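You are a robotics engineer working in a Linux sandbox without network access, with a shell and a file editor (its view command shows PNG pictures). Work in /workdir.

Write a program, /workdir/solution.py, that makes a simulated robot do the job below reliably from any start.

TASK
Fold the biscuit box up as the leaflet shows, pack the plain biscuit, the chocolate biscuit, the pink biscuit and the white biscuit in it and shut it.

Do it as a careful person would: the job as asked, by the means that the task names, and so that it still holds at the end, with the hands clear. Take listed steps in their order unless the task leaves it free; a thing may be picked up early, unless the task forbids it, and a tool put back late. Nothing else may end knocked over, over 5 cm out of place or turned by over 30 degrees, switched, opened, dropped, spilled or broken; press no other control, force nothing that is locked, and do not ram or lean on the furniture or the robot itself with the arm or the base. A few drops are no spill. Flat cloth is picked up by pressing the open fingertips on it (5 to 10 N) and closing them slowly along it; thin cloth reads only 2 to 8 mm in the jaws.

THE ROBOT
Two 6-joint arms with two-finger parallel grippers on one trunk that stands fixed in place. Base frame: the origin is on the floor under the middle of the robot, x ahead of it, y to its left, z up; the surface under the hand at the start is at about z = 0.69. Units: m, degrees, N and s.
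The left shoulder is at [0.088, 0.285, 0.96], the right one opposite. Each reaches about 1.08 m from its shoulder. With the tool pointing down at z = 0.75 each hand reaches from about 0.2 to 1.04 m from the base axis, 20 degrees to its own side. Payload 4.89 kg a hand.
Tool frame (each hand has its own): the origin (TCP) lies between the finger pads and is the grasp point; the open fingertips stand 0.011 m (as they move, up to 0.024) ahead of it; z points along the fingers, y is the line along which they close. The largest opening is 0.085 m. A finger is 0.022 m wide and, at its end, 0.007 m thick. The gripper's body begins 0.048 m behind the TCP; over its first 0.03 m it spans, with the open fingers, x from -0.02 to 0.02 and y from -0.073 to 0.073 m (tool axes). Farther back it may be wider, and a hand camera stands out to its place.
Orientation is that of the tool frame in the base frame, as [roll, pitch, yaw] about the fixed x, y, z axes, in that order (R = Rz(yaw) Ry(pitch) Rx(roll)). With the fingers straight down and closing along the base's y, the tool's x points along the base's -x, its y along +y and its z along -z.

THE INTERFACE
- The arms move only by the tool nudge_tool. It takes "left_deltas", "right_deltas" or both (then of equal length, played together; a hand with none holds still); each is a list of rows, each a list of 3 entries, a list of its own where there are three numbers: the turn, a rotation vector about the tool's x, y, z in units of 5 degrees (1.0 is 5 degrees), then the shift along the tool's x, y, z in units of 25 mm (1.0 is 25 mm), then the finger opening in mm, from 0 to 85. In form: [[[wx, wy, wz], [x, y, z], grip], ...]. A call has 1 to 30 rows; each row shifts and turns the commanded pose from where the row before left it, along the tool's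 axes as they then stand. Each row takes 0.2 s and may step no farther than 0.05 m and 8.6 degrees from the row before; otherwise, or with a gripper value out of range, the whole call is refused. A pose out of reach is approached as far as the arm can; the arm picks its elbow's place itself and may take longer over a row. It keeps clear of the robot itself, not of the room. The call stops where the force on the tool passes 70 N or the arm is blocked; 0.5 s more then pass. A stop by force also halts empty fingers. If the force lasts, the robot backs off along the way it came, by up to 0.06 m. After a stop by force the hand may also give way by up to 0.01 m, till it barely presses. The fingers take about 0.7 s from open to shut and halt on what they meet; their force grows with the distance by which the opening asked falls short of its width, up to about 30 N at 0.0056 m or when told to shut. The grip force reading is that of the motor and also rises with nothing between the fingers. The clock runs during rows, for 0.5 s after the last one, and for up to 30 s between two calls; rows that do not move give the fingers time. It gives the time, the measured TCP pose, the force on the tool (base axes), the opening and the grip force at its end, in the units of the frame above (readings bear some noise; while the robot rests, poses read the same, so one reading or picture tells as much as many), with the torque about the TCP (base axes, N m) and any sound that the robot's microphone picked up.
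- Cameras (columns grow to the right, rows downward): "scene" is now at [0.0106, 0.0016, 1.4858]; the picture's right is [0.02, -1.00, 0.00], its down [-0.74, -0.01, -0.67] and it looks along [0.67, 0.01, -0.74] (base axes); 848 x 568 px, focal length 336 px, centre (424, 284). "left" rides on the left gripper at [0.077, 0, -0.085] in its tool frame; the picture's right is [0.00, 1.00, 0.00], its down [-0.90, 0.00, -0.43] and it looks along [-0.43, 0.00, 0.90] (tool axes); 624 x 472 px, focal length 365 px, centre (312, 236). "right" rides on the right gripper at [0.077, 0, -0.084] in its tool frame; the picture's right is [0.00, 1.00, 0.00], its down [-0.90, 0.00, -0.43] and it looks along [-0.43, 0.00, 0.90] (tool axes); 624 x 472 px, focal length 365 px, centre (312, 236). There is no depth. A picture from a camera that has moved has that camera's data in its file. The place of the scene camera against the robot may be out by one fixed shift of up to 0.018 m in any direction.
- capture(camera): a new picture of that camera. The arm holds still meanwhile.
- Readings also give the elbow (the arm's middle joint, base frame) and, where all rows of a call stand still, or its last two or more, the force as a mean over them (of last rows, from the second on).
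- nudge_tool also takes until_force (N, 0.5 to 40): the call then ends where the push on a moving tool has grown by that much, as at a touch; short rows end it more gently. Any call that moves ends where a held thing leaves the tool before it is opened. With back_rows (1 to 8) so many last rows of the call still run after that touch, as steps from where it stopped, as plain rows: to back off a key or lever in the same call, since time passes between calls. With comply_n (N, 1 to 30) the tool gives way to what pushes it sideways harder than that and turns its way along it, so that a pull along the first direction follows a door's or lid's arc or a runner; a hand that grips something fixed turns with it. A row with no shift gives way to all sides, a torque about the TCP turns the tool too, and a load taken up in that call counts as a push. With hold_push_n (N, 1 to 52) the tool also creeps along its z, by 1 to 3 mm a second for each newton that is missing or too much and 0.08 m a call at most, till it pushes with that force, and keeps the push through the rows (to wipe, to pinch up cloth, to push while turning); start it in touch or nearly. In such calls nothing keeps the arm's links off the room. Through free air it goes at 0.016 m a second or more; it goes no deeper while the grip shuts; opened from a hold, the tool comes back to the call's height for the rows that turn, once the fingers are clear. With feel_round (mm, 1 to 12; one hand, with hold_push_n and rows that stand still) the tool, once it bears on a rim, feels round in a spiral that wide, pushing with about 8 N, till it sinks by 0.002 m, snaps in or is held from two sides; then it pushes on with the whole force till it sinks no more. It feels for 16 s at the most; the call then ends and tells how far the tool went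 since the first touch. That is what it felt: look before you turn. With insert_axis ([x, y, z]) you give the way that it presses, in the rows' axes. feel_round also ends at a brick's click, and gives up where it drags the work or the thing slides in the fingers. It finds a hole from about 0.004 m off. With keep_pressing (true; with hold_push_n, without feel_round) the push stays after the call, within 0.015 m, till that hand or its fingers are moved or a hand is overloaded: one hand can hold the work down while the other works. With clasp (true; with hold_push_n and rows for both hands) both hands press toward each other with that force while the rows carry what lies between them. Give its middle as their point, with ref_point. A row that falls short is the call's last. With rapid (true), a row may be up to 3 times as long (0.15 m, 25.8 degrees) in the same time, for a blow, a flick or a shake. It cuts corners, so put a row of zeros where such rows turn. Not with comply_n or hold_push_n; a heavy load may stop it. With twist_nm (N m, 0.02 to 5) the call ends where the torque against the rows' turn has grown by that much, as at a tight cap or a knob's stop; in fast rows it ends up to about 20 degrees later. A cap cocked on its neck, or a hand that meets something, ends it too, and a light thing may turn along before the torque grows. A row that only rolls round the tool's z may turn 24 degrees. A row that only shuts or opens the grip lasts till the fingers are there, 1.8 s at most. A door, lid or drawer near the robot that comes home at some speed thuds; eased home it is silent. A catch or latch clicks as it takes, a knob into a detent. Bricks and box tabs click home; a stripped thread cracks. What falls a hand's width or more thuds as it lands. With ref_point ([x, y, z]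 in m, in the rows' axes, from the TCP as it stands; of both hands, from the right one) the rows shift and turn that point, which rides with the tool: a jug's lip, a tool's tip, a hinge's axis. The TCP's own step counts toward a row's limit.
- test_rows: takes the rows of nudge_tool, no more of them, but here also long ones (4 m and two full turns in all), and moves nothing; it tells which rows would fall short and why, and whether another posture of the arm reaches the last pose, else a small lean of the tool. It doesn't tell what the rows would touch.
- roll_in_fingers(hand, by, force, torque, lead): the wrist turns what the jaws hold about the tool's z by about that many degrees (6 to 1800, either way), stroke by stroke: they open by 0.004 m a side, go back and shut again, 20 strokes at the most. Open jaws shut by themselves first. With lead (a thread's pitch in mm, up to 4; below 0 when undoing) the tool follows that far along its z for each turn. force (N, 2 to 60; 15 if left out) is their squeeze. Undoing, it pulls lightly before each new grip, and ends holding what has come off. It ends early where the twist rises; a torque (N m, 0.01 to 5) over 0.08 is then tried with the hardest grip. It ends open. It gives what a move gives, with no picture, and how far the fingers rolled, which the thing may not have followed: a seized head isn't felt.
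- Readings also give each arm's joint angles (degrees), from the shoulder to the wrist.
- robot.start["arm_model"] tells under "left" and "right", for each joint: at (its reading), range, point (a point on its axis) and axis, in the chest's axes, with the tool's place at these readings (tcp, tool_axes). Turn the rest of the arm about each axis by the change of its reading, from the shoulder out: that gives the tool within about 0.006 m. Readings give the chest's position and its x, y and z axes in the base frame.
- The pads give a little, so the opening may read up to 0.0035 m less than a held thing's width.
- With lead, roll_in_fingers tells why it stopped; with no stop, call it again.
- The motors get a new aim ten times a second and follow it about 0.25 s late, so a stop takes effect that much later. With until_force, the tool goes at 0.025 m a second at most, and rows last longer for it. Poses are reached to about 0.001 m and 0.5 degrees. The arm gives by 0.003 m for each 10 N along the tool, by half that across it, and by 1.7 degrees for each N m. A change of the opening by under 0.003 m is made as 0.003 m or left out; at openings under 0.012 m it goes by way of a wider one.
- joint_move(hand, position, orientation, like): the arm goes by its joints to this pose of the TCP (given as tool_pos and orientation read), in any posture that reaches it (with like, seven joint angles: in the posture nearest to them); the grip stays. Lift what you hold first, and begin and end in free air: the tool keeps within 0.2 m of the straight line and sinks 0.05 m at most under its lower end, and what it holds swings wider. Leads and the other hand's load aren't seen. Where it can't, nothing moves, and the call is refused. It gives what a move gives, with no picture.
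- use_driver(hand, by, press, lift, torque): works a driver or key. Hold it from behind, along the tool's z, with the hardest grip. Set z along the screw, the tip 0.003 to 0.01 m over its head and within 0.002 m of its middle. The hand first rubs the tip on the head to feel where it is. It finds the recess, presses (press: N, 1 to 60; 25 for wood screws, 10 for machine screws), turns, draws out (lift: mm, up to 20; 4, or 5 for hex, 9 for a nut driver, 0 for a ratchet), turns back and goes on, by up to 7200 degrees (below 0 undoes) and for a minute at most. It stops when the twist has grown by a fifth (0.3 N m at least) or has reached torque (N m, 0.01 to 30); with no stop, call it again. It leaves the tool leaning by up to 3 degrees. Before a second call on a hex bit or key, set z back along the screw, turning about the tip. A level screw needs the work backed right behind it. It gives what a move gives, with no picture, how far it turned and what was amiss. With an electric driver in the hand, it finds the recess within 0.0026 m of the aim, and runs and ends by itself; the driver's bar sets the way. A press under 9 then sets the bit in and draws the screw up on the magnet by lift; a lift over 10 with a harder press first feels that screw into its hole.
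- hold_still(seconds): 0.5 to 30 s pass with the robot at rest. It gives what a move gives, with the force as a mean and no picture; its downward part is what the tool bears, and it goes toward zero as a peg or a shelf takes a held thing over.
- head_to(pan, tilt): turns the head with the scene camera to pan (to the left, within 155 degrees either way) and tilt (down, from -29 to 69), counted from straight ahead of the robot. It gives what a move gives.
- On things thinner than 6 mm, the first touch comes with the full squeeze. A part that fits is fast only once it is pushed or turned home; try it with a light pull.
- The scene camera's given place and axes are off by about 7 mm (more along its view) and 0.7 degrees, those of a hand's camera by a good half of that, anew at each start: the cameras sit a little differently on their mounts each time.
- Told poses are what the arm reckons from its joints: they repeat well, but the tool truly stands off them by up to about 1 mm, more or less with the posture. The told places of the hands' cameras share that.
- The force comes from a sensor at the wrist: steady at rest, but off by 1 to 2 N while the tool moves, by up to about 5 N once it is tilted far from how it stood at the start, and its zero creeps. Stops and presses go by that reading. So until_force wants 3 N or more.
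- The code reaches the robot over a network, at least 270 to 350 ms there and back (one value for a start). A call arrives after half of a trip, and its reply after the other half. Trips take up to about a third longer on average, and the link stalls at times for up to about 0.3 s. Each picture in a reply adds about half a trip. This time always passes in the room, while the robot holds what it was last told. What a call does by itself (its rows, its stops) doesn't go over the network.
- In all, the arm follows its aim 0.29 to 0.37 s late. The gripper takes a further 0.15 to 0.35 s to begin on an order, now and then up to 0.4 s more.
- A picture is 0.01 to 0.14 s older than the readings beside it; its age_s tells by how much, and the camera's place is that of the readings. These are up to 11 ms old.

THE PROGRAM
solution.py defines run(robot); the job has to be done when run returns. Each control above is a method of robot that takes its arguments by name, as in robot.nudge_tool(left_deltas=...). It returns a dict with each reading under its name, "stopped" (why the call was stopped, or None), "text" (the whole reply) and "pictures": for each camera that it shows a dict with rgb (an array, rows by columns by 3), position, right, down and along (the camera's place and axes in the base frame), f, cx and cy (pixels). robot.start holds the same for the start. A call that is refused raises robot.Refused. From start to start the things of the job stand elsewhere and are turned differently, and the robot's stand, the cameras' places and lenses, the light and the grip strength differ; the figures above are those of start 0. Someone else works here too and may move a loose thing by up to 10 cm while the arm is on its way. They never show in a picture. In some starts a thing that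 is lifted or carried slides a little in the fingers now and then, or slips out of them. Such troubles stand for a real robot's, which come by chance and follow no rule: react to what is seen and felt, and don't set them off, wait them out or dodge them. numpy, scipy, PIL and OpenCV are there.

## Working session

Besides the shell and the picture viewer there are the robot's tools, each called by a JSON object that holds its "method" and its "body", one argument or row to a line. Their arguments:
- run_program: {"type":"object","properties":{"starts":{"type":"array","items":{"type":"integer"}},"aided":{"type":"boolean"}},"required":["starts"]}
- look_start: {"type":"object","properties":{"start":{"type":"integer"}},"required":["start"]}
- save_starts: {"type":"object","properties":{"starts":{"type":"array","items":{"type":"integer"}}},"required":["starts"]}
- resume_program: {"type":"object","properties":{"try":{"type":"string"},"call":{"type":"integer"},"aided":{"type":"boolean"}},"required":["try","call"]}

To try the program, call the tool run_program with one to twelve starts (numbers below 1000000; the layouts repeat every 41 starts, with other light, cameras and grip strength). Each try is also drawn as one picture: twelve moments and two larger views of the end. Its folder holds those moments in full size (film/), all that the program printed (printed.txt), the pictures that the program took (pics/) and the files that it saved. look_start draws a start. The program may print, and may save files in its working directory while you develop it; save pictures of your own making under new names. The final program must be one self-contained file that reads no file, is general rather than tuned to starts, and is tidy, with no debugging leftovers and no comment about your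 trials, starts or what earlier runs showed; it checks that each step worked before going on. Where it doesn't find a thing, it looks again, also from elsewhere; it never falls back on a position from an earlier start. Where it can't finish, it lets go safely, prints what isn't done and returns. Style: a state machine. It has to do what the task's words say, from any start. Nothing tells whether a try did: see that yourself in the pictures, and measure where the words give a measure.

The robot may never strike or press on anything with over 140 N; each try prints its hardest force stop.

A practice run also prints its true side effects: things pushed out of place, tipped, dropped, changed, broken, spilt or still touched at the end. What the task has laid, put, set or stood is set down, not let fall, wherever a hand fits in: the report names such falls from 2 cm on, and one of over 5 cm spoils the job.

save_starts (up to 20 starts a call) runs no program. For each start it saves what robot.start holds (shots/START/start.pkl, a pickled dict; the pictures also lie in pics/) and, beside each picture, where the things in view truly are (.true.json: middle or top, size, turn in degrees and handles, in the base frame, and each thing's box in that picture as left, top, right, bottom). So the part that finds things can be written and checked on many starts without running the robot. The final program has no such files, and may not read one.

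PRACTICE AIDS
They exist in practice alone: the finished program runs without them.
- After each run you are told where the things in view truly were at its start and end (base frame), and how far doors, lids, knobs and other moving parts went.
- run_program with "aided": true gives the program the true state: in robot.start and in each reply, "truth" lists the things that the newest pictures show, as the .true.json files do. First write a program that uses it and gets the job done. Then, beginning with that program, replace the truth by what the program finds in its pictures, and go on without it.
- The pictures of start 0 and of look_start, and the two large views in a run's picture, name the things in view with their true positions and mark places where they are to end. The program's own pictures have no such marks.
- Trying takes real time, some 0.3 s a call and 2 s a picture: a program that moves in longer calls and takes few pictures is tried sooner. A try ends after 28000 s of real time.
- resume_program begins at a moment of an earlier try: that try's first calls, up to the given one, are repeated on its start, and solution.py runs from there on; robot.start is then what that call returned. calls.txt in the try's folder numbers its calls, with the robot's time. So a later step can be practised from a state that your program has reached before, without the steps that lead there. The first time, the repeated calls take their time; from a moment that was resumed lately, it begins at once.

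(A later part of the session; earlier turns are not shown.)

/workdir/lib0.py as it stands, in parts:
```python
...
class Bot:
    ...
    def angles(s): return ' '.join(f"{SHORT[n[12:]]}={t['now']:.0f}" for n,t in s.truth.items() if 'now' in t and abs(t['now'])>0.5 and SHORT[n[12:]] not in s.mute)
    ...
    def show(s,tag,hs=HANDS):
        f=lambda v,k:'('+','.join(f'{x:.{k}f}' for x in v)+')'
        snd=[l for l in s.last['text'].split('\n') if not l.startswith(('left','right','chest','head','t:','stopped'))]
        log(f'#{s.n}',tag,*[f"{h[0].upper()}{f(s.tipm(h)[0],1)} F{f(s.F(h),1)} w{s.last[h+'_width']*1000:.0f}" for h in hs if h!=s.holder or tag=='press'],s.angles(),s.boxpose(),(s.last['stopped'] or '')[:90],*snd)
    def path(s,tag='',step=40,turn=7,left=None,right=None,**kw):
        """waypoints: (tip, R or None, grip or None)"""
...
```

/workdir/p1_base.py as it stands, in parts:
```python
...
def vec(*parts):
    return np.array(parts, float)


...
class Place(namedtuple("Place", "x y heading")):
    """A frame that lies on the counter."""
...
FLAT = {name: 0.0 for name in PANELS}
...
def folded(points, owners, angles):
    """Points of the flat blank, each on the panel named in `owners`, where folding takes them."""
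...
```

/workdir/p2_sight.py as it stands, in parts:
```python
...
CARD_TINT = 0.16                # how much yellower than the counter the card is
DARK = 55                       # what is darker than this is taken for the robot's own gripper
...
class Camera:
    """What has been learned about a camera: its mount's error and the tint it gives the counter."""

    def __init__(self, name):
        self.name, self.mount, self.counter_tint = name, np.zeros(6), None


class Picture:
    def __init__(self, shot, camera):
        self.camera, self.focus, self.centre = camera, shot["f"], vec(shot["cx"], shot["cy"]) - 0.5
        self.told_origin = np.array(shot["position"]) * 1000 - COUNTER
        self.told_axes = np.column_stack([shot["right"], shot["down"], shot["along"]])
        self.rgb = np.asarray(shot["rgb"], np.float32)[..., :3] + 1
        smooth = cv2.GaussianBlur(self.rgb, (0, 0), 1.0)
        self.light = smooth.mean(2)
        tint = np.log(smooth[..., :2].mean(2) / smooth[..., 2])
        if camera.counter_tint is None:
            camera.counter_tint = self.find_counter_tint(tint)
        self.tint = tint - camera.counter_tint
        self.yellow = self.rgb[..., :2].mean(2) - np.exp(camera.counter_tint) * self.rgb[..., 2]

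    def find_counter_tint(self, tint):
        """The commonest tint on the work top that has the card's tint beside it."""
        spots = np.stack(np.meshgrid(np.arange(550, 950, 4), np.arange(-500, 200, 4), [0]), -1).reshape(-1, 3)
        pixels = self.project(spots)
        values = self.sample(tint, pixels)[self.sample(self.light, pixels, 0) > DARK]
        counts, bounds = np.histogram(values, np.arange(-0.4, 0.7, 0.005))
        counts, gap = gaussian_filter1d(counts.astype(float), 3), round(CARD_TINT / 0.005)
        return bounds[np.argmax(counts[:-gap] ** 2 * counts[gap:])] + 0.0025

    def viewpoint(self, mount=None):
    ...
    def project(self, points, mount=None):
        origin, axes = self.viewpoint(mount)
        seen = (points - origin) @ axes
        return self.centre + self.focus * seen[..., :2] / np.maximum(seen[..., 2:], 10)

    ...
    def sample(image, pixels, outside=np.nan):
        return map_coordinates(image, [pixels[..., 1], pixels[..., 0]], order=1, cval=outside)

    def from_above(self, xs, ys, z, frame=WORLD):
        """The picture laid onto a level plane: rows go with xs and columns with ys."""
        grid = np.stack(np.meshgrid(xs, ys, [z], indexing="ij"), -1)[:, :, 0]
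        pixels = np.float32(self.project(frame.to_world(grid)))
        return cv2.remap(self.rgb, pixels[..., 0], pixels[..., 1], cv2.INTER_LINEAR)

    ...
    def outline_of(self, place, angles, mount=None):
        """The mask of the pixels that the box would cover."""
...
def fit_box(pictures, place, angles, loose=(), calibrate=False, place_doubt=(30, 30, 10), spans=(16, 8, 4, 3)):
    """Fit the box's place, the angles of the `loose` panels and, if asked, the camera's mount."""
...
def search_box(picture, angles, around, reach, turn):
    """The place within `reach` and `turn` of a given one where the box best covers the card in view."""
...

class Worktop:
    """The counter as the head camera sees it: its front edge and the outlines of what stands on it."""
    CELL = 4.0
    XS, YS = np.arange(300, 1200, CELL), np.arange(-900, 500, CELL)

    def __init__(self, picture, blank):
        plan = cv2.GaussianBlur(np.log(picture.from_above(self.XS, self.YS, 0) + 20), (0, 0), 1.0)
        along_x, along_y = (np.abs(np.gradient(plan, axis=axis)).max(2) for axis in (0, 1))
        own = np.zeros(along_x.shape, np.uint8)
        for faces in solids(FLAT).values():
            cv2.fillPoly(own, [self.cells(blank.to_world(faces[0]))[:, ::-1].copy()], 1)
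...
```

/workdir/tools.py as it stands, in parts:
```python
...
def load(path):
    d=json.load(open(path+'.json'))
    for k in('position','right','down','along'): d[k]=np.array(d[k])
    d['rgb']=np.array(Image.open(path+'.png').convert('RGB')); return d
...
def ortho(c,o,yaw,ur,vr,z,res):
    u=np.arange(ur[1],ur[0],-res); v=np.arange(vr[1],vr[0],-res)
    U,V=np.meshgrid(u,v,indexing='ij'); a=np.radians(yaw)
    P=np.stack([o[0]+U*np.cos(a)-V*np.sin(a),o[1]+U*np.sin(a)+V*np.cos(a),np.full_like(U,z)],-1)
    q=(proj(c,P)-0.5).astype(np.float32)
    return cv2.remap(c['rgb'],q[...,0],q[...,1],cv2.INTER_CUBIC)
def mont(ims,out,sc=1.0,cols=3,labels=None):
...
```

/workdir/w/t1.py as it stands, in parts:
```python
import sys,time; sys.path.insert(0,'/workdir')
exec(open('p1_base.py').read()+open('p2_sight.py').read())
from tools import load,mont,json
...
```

```bash
cd /workdir && python3 -c "
import json,numpy as np,pickle
np.set_printoptions(suppress=True,precision=0,linewidth=200)
for s in range(0,40):
    T={t['name']:t for t in json.load(open(f'shots/{s}/pics/000_scene.true.json'))['things']}
    b=T['biscuit box']; B=np.array([T[n+' biscuit']['centre'] for n in ('plain','chocolate','pink','white')])*1000
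    L=T.get('box leaflet'); tr=T['biscuit tray']
    d=np.linalg.norm(B[:,None,:2]-B[None,:,:2],axis=2)+np.eye(4)*999
    st=pickle.load(open(f'shots/{s}/start.pkl','rb'))
    print(s,b['foot_top_z'][0],np.array(b['centre'][:2])*1000,b['yaw']+90,'tray',np.array(tr['centre'][:2])*1000,tr['yaw'],'xmax',B[:,0].max(),'dmin',d.min().round(),'leaf',L and (np.array(L['centre'][:2])*1000,L['yaw']), set(tuple(T[n+' biscuit']['size']) for n in ('plain','chocolate','pink','white'))-{(.052,.052,.028)} or '')
" | sed 's/array//g' | awk 'NR%2==1'
```

```text
Traceback (most recent call last):
  File "<string>", line 7, in <module>
    L=T.get('box leaflet'); tr=T['biscuit tray']
                               ~^^^^^^^^^^^^^^^^
KeyError: 'biscuit tray'
```

```bash
cd /workdir && cat > w/lay.py <<'E'
import json,numpy as np,pickle,glob
np.set_printoptions(suppress=True,precision=0,linewidth=200)
for s in range(0,40):
    T={}
    for f in glob.glob(f'shots/{s}/pics/*.true.json'): T.update({t['name']:t for t in json.load(open(f))['things']})
    b=T['biscuit box']; N=[n for n in T if n.endswith(' biscuit')]; B=np.array([T[n]['centre'] for n in N])*1000
    L=T.get('box leaflet')
    d=np.linalg.norm(B[:,None,:2]-B[None,:,:2],axis=2)+np.eye(len(B))*999
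    c=np.array(b['centre'][:2])*1000
    print(s,b['foot_top_z'][0],c,b['yaw']+90,len(N),'tray',B[:,:2].mean(0)-c,'xmax',B[:,0].max(),'dmin',d.min().round(),'leaf',L and (round(L['centre'][0]*1000-97-B[:,0].max()),L['yaw']), set(tuple(T[n]['size']) for n in N)-{(.052,.052,.028)} or '')
E
python3 w/lay.py
```

```text
0 0.69 [ 722. -101.] -26.0 4 tray [ 35. 280.] xmax 812.0 dmin 85.0 leaf None 
1 0.69 [677. -35.] -19.0 4 tray [ 80. 267.] xmax 811.0 dmin 85.0 leaf None 
2 0.69 [ 620. -111.] -6.0 4 tray [-27. 297.] xmax 653.0 dmin 84.0 leaf (126, -88.0) 
3 0.69 [ 664. -130.] 0.0 4 tray [-14. 312.] xmax 713.0 dmin 85.0 leaf (120, -93.0) 
4 0.69 [ 692. -141.] -3.0 4 tray [ 79. 272.] xmax 822.0 dmin 85.0 leaf (81, -90.0) 
5 0.69 [647. -64.] -21.0 4 tray [-38. 266.] xmax 664.0 dmin 85.0 leaf (103, -89.0) 
6 0.69 [ 714. -153.] -17.0 4 tray [ 14. 277.] xmax 791.0 dmin 85.0 leaf None 
7 0.69 [ 663. -211.] -29.0 4 tray [109. 247.] xmax 824.0 dmin 85.0 leaf None 
8 0.69 [ 667. -166.] -15.0 4 tray [ 94. 300.] xmax 812.0 dmin 85.0 leaf None 
9 0.69 [696. -72.] -12.0 4 tray [-70. 250.] xmax 679.0 dmin 85.0 leaf (138, -81.0) 
10 0.69 [ 690. -194.] -2.0 4 tray [  6. 251.] xmax 752.0 dmin 85.0 leaf (89, -87.0) 
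11 0.69 [ 731. -271.] -5.0 4 tray [-74. 304.] xmax 721.0 dmin 86.0 leaf None 
12 0.69 [684. -76.] 3.0 4 tray [ 33. 271.] xmax 769.0 dmin 85.0 leaf None 
13 0.69 [ 712. -175.] -12.0 4 tray [ 35. 261.] xmax 797.0 dmin 85.0 leaf None 
14 0.69 [ 610. -225.] -16.0 4 tray [116. 242.] xmax 776.0 dmin 85.0 leaf None 
15 0.69 [ 719. -159.] -17.0 4 tray [-25. 293.] xmax 746.0 dmin 85.0 leaf None 
16 0.69 [ 741. -202.] -16.0 4 tray [-84. 285.] xmax 713.0 dmin 85.0 leaf None 
17 0.69 [664. -90.] -18.0 4 tray [ 91. 232.] xmax 809.0 dmin 85.0 leaf None 
18 0.69 [698. -65.] -15.0 4 tray [ 10. 264.] xmax 763.0 dmin 85.0 leaf None 
19 0.69 [ 642. -214.] -8.0 4 tray [ 18. 276.] xmax 714.0 dmin 85.0 leaf None 
20 0.69 [ 567. -124.] -18.0 4 tray [ 71. 248.] xmax 681.0 dmin 85.0 leaf (90, -87.0) 
21 0.69 [691. -80.] -28.0 4 tray [ 58. 297.] xmax 813.0 dmin 86.0 leaf None 
22 0.69 [ 687. -216.] 4.0 4 tray [-61. 287.] xmax 671.0 dmin 84.0 leaf (141, -92.0) 
23 0.69 [ 661. -223.] 0.0 4 tray [ -9. 296.] xmax 710.0 dmin 85.0 leaf None 
24 0.69 [672. -91.] -18.0 4 tray [-19. 260.] xmax 701.0 dmin 85.0 leaf None 
25 0.69 [ 687. -145.] -28.0 4 tray [  4. 275.] xmax 752.0 dmin 85.0 leaf None 
26 0.69 [ 685. -219.] -17.0 4 tray [-13. 256.] xmax 725.0 dmin 85.0 leaf None 
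27 0.69 [ 652. -171.] -21.0 4 tray [  8. 296.] xmax 719.0 dmin 85.0 leaf None 
28 0.69 [ 610. -210.] -11.0 4 tray [ 96. 276.] xmax 760.0 dmin 85.0 leaf (84, -91.0) 
29 0.69 [ 569. -159.] -9.0 4 tray [ 51. 292.] xmax 681.0 dmin 84.0 leaf (90, -91.0) 
30 0.69 [ 738. -222.] -13.0 4 tray [ 18. 254.] xmax 812.0 dmin 85.0 leaf None 
31 0.69 [ 714. -142.] -15.0 4 tray [ 62. 274.] xmax 840.0 dmin 84.0 leaf None 
32 0.69 [ 755. -250.] -11.0 4 tray [-21. 274.] xmax 795.0 dmin 84.0 leaf None 
33 0.69 [743. -51.] -34.0 4 tray [-53. 284.] xmax 754.0 dmin 85.0 leaf None 
34 0.69 [ 675. -176.] 0.0 4 tray [  0. 287.] xmax 737.0 dmin 84.0 leaf None 
35 0.69 [ 620. -228.] -2.0 4 tray [ 32. 278.] xmax 700.0 dmin 85.0 leaf (88, -91.0) 
36 0.69 [ 721. -159.] -17.0 4 tray [ -4. 252.] xmax 776.0 dmin 85.0 leaf None 
37 0.69 [623. -52.] -9.0 4 tray [-28. 282.] xmax 640.0 dmin 85.0 leaf None 
38 0.69 [ 647. -149.] -3.0 4 tray [-12. 269.] xmax 688.0 dmin 85.0 leaf (129, -97.0) 
39 0.69 [ 613. -236.] -11.0 4 tray [ 41. 269.] xmax 703.0 dmin 85.0 leaf None 
```

```bash
cd /workdir && cat > w/t2.py <<'E'
import sys; sys.path.insert(0,'/workdir')
from tools import *
ims=[]
for s in (0,2,5,9,12,17,21,33):
    T={}
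    for f in glob.glob(f'shots/{s}/pics/*.true.json'): T.update({t['name']:t for t in json.load(open(f))['things']})
    c=np.mean([T[n]['centre'] for n in T if n.endswith(' biscuit')],0)
    for cam in('left','scene'):
        ims.append(ortho(load(f'shots/{s}/pics/000_{cam}'),c,0,(-.13,.13),(-.13,.13),.722,.001))
mont(ims,'w/a.png',1,4)
E
python3 w/t2.py
```

```text
(no output)
```

View /workdir/w/a.png

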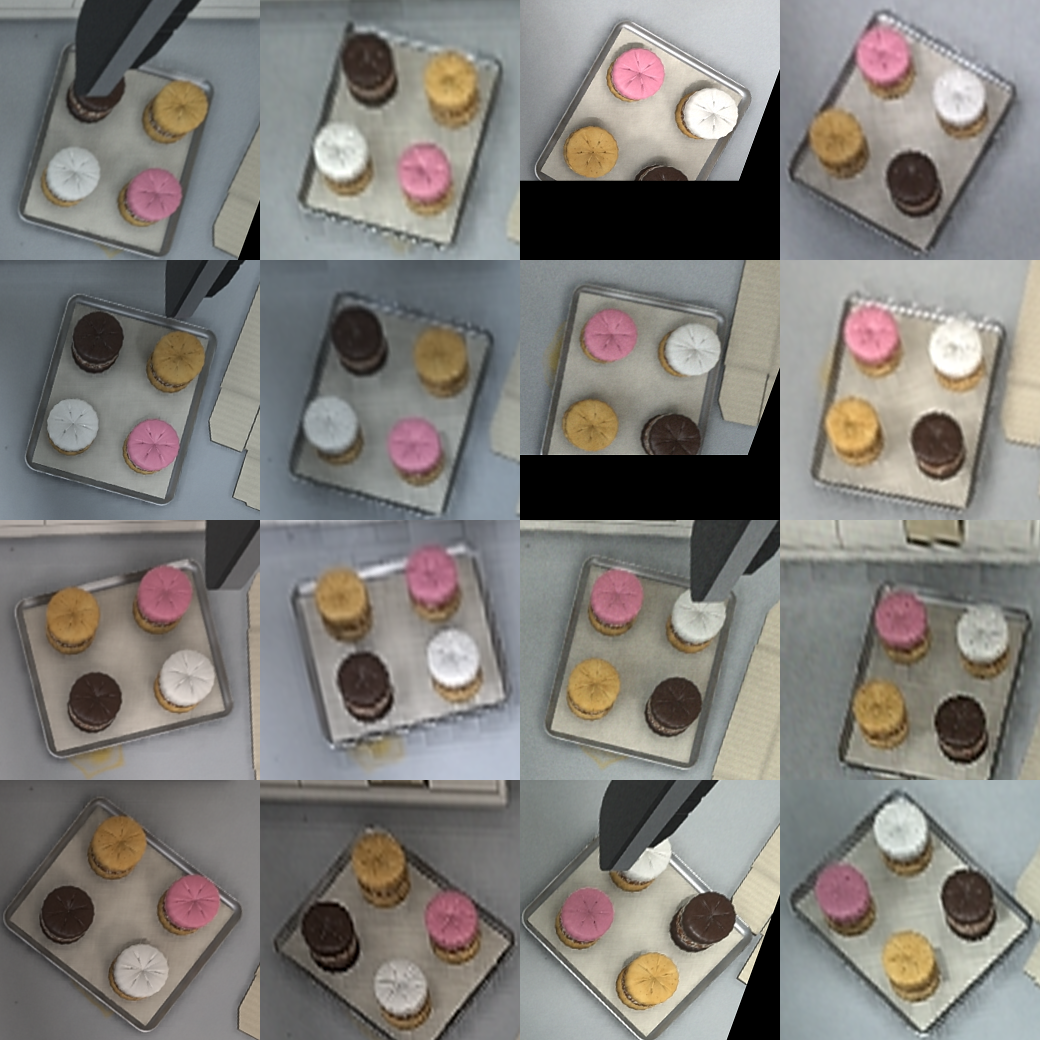

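```bash
cd /workdir && cat > w/t3.py <<'E'
import sys; sys.path.insert(0,'/workdir')
from tools import *
np.set_printoptions(suppress=True,precision=2,linewidth=200)
S={}
for s in range(40):
    T={}
    for f in glob.glob(f'shots/{s}/pics/*.true.json'): T.update({t['name']:t for t in json.load(open(f))['things']})
    N=[n for n in T if n.endswith(' biscuit')]
    c=np.mean([T[n]['centre'] for n in N],0)
    for cam in('left','scene'):
        p=load(f'shots/{s}/pics/000_{cam}')
        def feat(im):
            l=np.log(im.astype(float)+8); return np.stack([l.mean(-1),l[...,0]-l[...,1],l[...,1]-l[...,2]],-1)
        im=ortho(p,c,0,(-.16,.16),(-.16,.16),.72,.002); ok=im.min(2)>0
        ref=np.median(feat(im)[ok],0)
        S.setdefault((cam,'ref'),[]).append(ref)
        for n in N:
            im=ortho(p,T[n]['centre'],0,(-.012,.012),(-.012,.012),.721,.002)
            if im.min()>0: S.setdefault((cam,n),[]).append(np.median(feat(im).reshape(-1,3),0)-ref)
for k,v in S.items(): print(k,len(v),*np.percentile(v,[10,50,90],axis=0))
E
python3 w/t3.py
```

```text
('left', 'ref') 40 [ 4.86 -0.06 -0.03] [ 5.07 -0.01  0.01] [5.22 0.02 0.05]
('left', 'plain biscuit') 36 [-0.27  0.22  0.51] [-0.16  0.24  0.53] [-0.05  0.25  0.53]
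('left', 'chocolate biscuit') 36 [-1.14  0.2   0.08] [-1.04  0.23  0.12] [-0.96  0.25  0.13]
('left', 'pink biscuit') 40 [-0.15  0.43 -0.16] [ 0.01  0.46 -0.14] [ 0.09  0.48 -0.13]
('left', 'white biscuit') 40 [ 0.15 -0.    0.01] [0.29 0.01 0.02] [0.36 0.03 0.03]
('scene', 'ref') 40 [ 4.9  -0.05 -0.04] [ 5.07 -0.02  0.01] [5.19 0.02 0.05]
('scene', 'plain biscuit') 40 [-0.24  0.21  0.43] [-0.12  0.23  0.49] [-0.03  0.24  0.53]
('scene', 'chocolate biscuit') 36 [-1.11  0.2   0.1 ] [-1.04  0.23  0.12] [-0.94  0.25  0.14]
('scene', 'pink biscuit') 40 [-0.15  0.4  -0.15] [ 0.01  0.45 -0.14] [ 0.1   0.48 -0.1 ]
('scene', 'white biscuit') 40 [0.19 0.01 0.01] [0.31 0.02 0.03] [0.38 0.03 0.04]
```

```bash
cd /workdir && python3 - <<'E'
s=open('p2_sight.py').read()
s=s.replace('''    """What has been learned about a camera: its mount's error and the tint it gives the counter."""

    def __init__(self, name):
        self.name, self.mount, self.counter_tint = name, np.zeros(6), None
''','''    """What has been learned about a camera: its mount's error and the colour it gives the counter."""

    def __init__(self, name):
        self.name, self.mount, self.counter_tint, self.counter_colour = name, np.zeros(6), None, None


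def colour_of(rgb):
    """Brightness, red against green and green against blue, all as logarithms."""
    red, green, blue = np.moveaxis(np.log(rgb + 7), -1, 0)
    return np.stack([(red + green + blue) / 3, red - green, green - blue], -1)
''')
s=s.replace('''        if camera.counter_tint is None:
            camera.counter_tint = self.find_counter_tint(tint)
''','''        if camera.counter_tint is None:
            self.learn_counter(smooth, tint)
''')
s=s.replace('''    def find_counter_tint(self, tint):
        """The commonest tint on the work top that has the card's tint beside it."""
        spots = np.stack(np.meshgrid(np.arange(550, 950, 4), np.arange(-500, 200, 4), [0]), -1).reshape(-1, 3)
        pixels = self.project(spots)
        values = self.sample(tint, pixels)[self.sample(self.light, pixels, 0) > DARK]
        counts, bounds = np.histogram(values, np.arange(-0.4, 0.7, 0.005))
        counts, gap = gaussian_filter1d(counts.astype(float), 3), round(CARD_TINT / 0.005)
        return bounds[np.argmax(counts[:-gap] ** 2 * counts[gap:])] + 0.0025
''','''    def learn_counter(self, rgb, tint):
        """The counter has the commonest tint on the work top that has the card's tint beside it."""
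        spots = np.stack(np.meshgrid(np.arange(550, 950, 4), np.arange(-500, 200, 4), [0]), -1).reshape(-1, 3)
        pixels = self.project(spots)
        columns, rows = np.int32(pixels[self.sample(self.light, pixels, 0) > DARK]).T
        counts, bounds = np.histogram(tint[rows, columns], np.arange(-0.4, 0.7, 0.005))
        counts, gap = gaussian_filter1d(counts.astype(float), 3), round(CARD_TINT / 0.005)
        self.camera.counter_tint = bounds[np.argmax(counts[:-gap] ** 2 * counts[gap:])] + 0.0025
        bare = np.abs(tint[rows, columns] - self.camera.counter_tint) < 0.03
        self.camera.counter_colour = np.median(colour_of(rgb[rows, columns][bare]), 0)
''')
s=s.replace('''

class Worktop:''','''

def left_unfolded(picture, place, angles, name):
    """Whether card shows where this panel would stick out, had it not been folded."""
    outside = cv2.dilate(picture.outline_of(place, angles), np.ones((11, 11), np.uint8)) == 0
    cardness = picture.cardness()
    for share in (0, 0.2, 0.4, 0.6):
        extra = (picture.outline_of(place, {**angles, name: angles[name] * share}) > 0) & outside & (cardness != 0)
        if extra.sum() > 250 and cardness[extra].mean() > 0.6:
            return True
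    return False


BISCUIT_RADIUS = 26.0
# The colour of each biscuit against the counter's, how far it may be off, and the height that it shows at.
Looks = namedtuple("Looks", "colour spread height")
BISCUITS = {"plain": Looks((-0.15, 0.24, 0.51), (0.45, 0.10, 0.13), 20),
            "chocolate": Looks((-1.04, 0.23, 0.12), (0.40, 0.11, 0.12), 24),
            "pink": Looks((0.0, 0.46, -0.14), (0.45, 0.16, 0.11), 29),
            "white": Looks((0.35, 0.01, 0.02), (0.20, 0.05, 0.05), 29)}


def find_biscuit(picture, kind, around, reach):
    """The middle of the biscuit of this kind within `reach` of a point, or None if it doesn't show."""
    looks, cell = BISCUITS[kind], 1.5
    xs, ys = (np.arange(-reach - 45, reach + 45, cell) + middle for middle in around[:2])
    plan = cv2.GaussianBlur(picture.from_above(xs, ys, looks.height), (0, 0), 1.0)
    misfit = (colour_of(plan) - picture.camera.counter_colour - looks.colour) / looks.spread
    alike = np.float32(np.exp(-0.25 * (misfit ** 2).sum(2) ** 2 / 4))
    radius = np.hypot(*np.mgrid[-27:28, -27:28]) * cell
    disc, ring = radius < BISCUIT_RADIUS - 1, (radius > BISCUIT_RADIUS + 1) & (radius < BISCUIT_RADIUS + 14)
    score = cv2.filter2D(alike, -1, np.float32(disc / disc.sum() - ring / ring.sum()))[30:-30, 30:-30]
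    if score.max() < 0.5:
        return None
    row, column = np.array(np.unravel_index(score.argmax(), score.shape)) + 30
    weights = alike[row - 27:row + 28, column - 27:column + 28] * (radius < BISCUIT_RADIUS + 5)
    offset = (np.mgrid[-27:28, -27:28] * weights).sum((1, 2)) / weights.sum() * cell
    return vec(xs[row] + offset[0], ys[column] + offset[1], 0)


class Worktop:''')
open('p2_sight.py','w').write(s)
E
cat > w/t4.py <<'E'
import sys,time; sys.path.insert(0,'/workdir')
exec(open('p1_base.py').read()+open('p2_sight.py').read().replace('    if score.max() < 0.5','    SC.append(score.max())\n    if score.max() < 0.5'))
from tools import load,mont,json,glob
SC=[]
np.set_printoptions(suppress=True,precision=2,linewidth=160)
E={}
for s in range(40):
    T={}
    for f in glob.glob(f'shots/{s}/pics/*.true.json'): T.update({t['name']:t for t in json.load(open(f))['things']})
    b=np.array(T['biscuit box']['centre'])*1000
    p=Picture(load(f'shots/{s}/pics/000_scene'),Camera('scene'))
    f=fit_box([p],search_box(p,FLAT,Place(b[0],b[1],T['biscuit box']['yaw']+90),20,6),FLAT,calibrate=True,spans=(6,4,3))
    off=np.array(f.place[:2])-b[:2]; p.camera.mount=f.mount
    for k in BISCUITS:
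        r=find_biscuit(p,k,vec(b[0],b[1]+250),260); t=np.array(T[k+' biscuit']['centre'])*1000
        e=(r[:2]-t[:2]-off) if r is not None else np.full(2,np.nan)
        E.setdefault(k,[]).append([*e,SC[-1]])
        if r is None or np.abs(e).max()>12: print(s,k,e,SC[-1])
        r=find_biscuit(p,k,vec(b[0],b[1]-250),260)
        if r is not None: print('false',s,k,r,SC[-1])
for k,v in E.items(): print(k,np.nanmean(v,0),np.nanstd(v,0),np.min(v,0)[2])
E
python3 w/t4.py
```

```text
false 20 chocolate [ 451.85 -553.35    0.  ] 0.52598673
false 32 chocolate [ 612.02 -698.57    0.  ] 0.547435
plain [2.58 0.7  0.77] [2.5  0.92 0.02] 0.7255591750144958
chocolate [-0.38  0.26  0.73] [2.44 1.24 0.04] 0.6346539855003357
pink [-2.52  0.14  0.92] [2.12 0.6  0.02] 0.8945028185844421
white [-1.31  0.81  0.81] [2.38 1.   0.08] 0.6185822486877441
```

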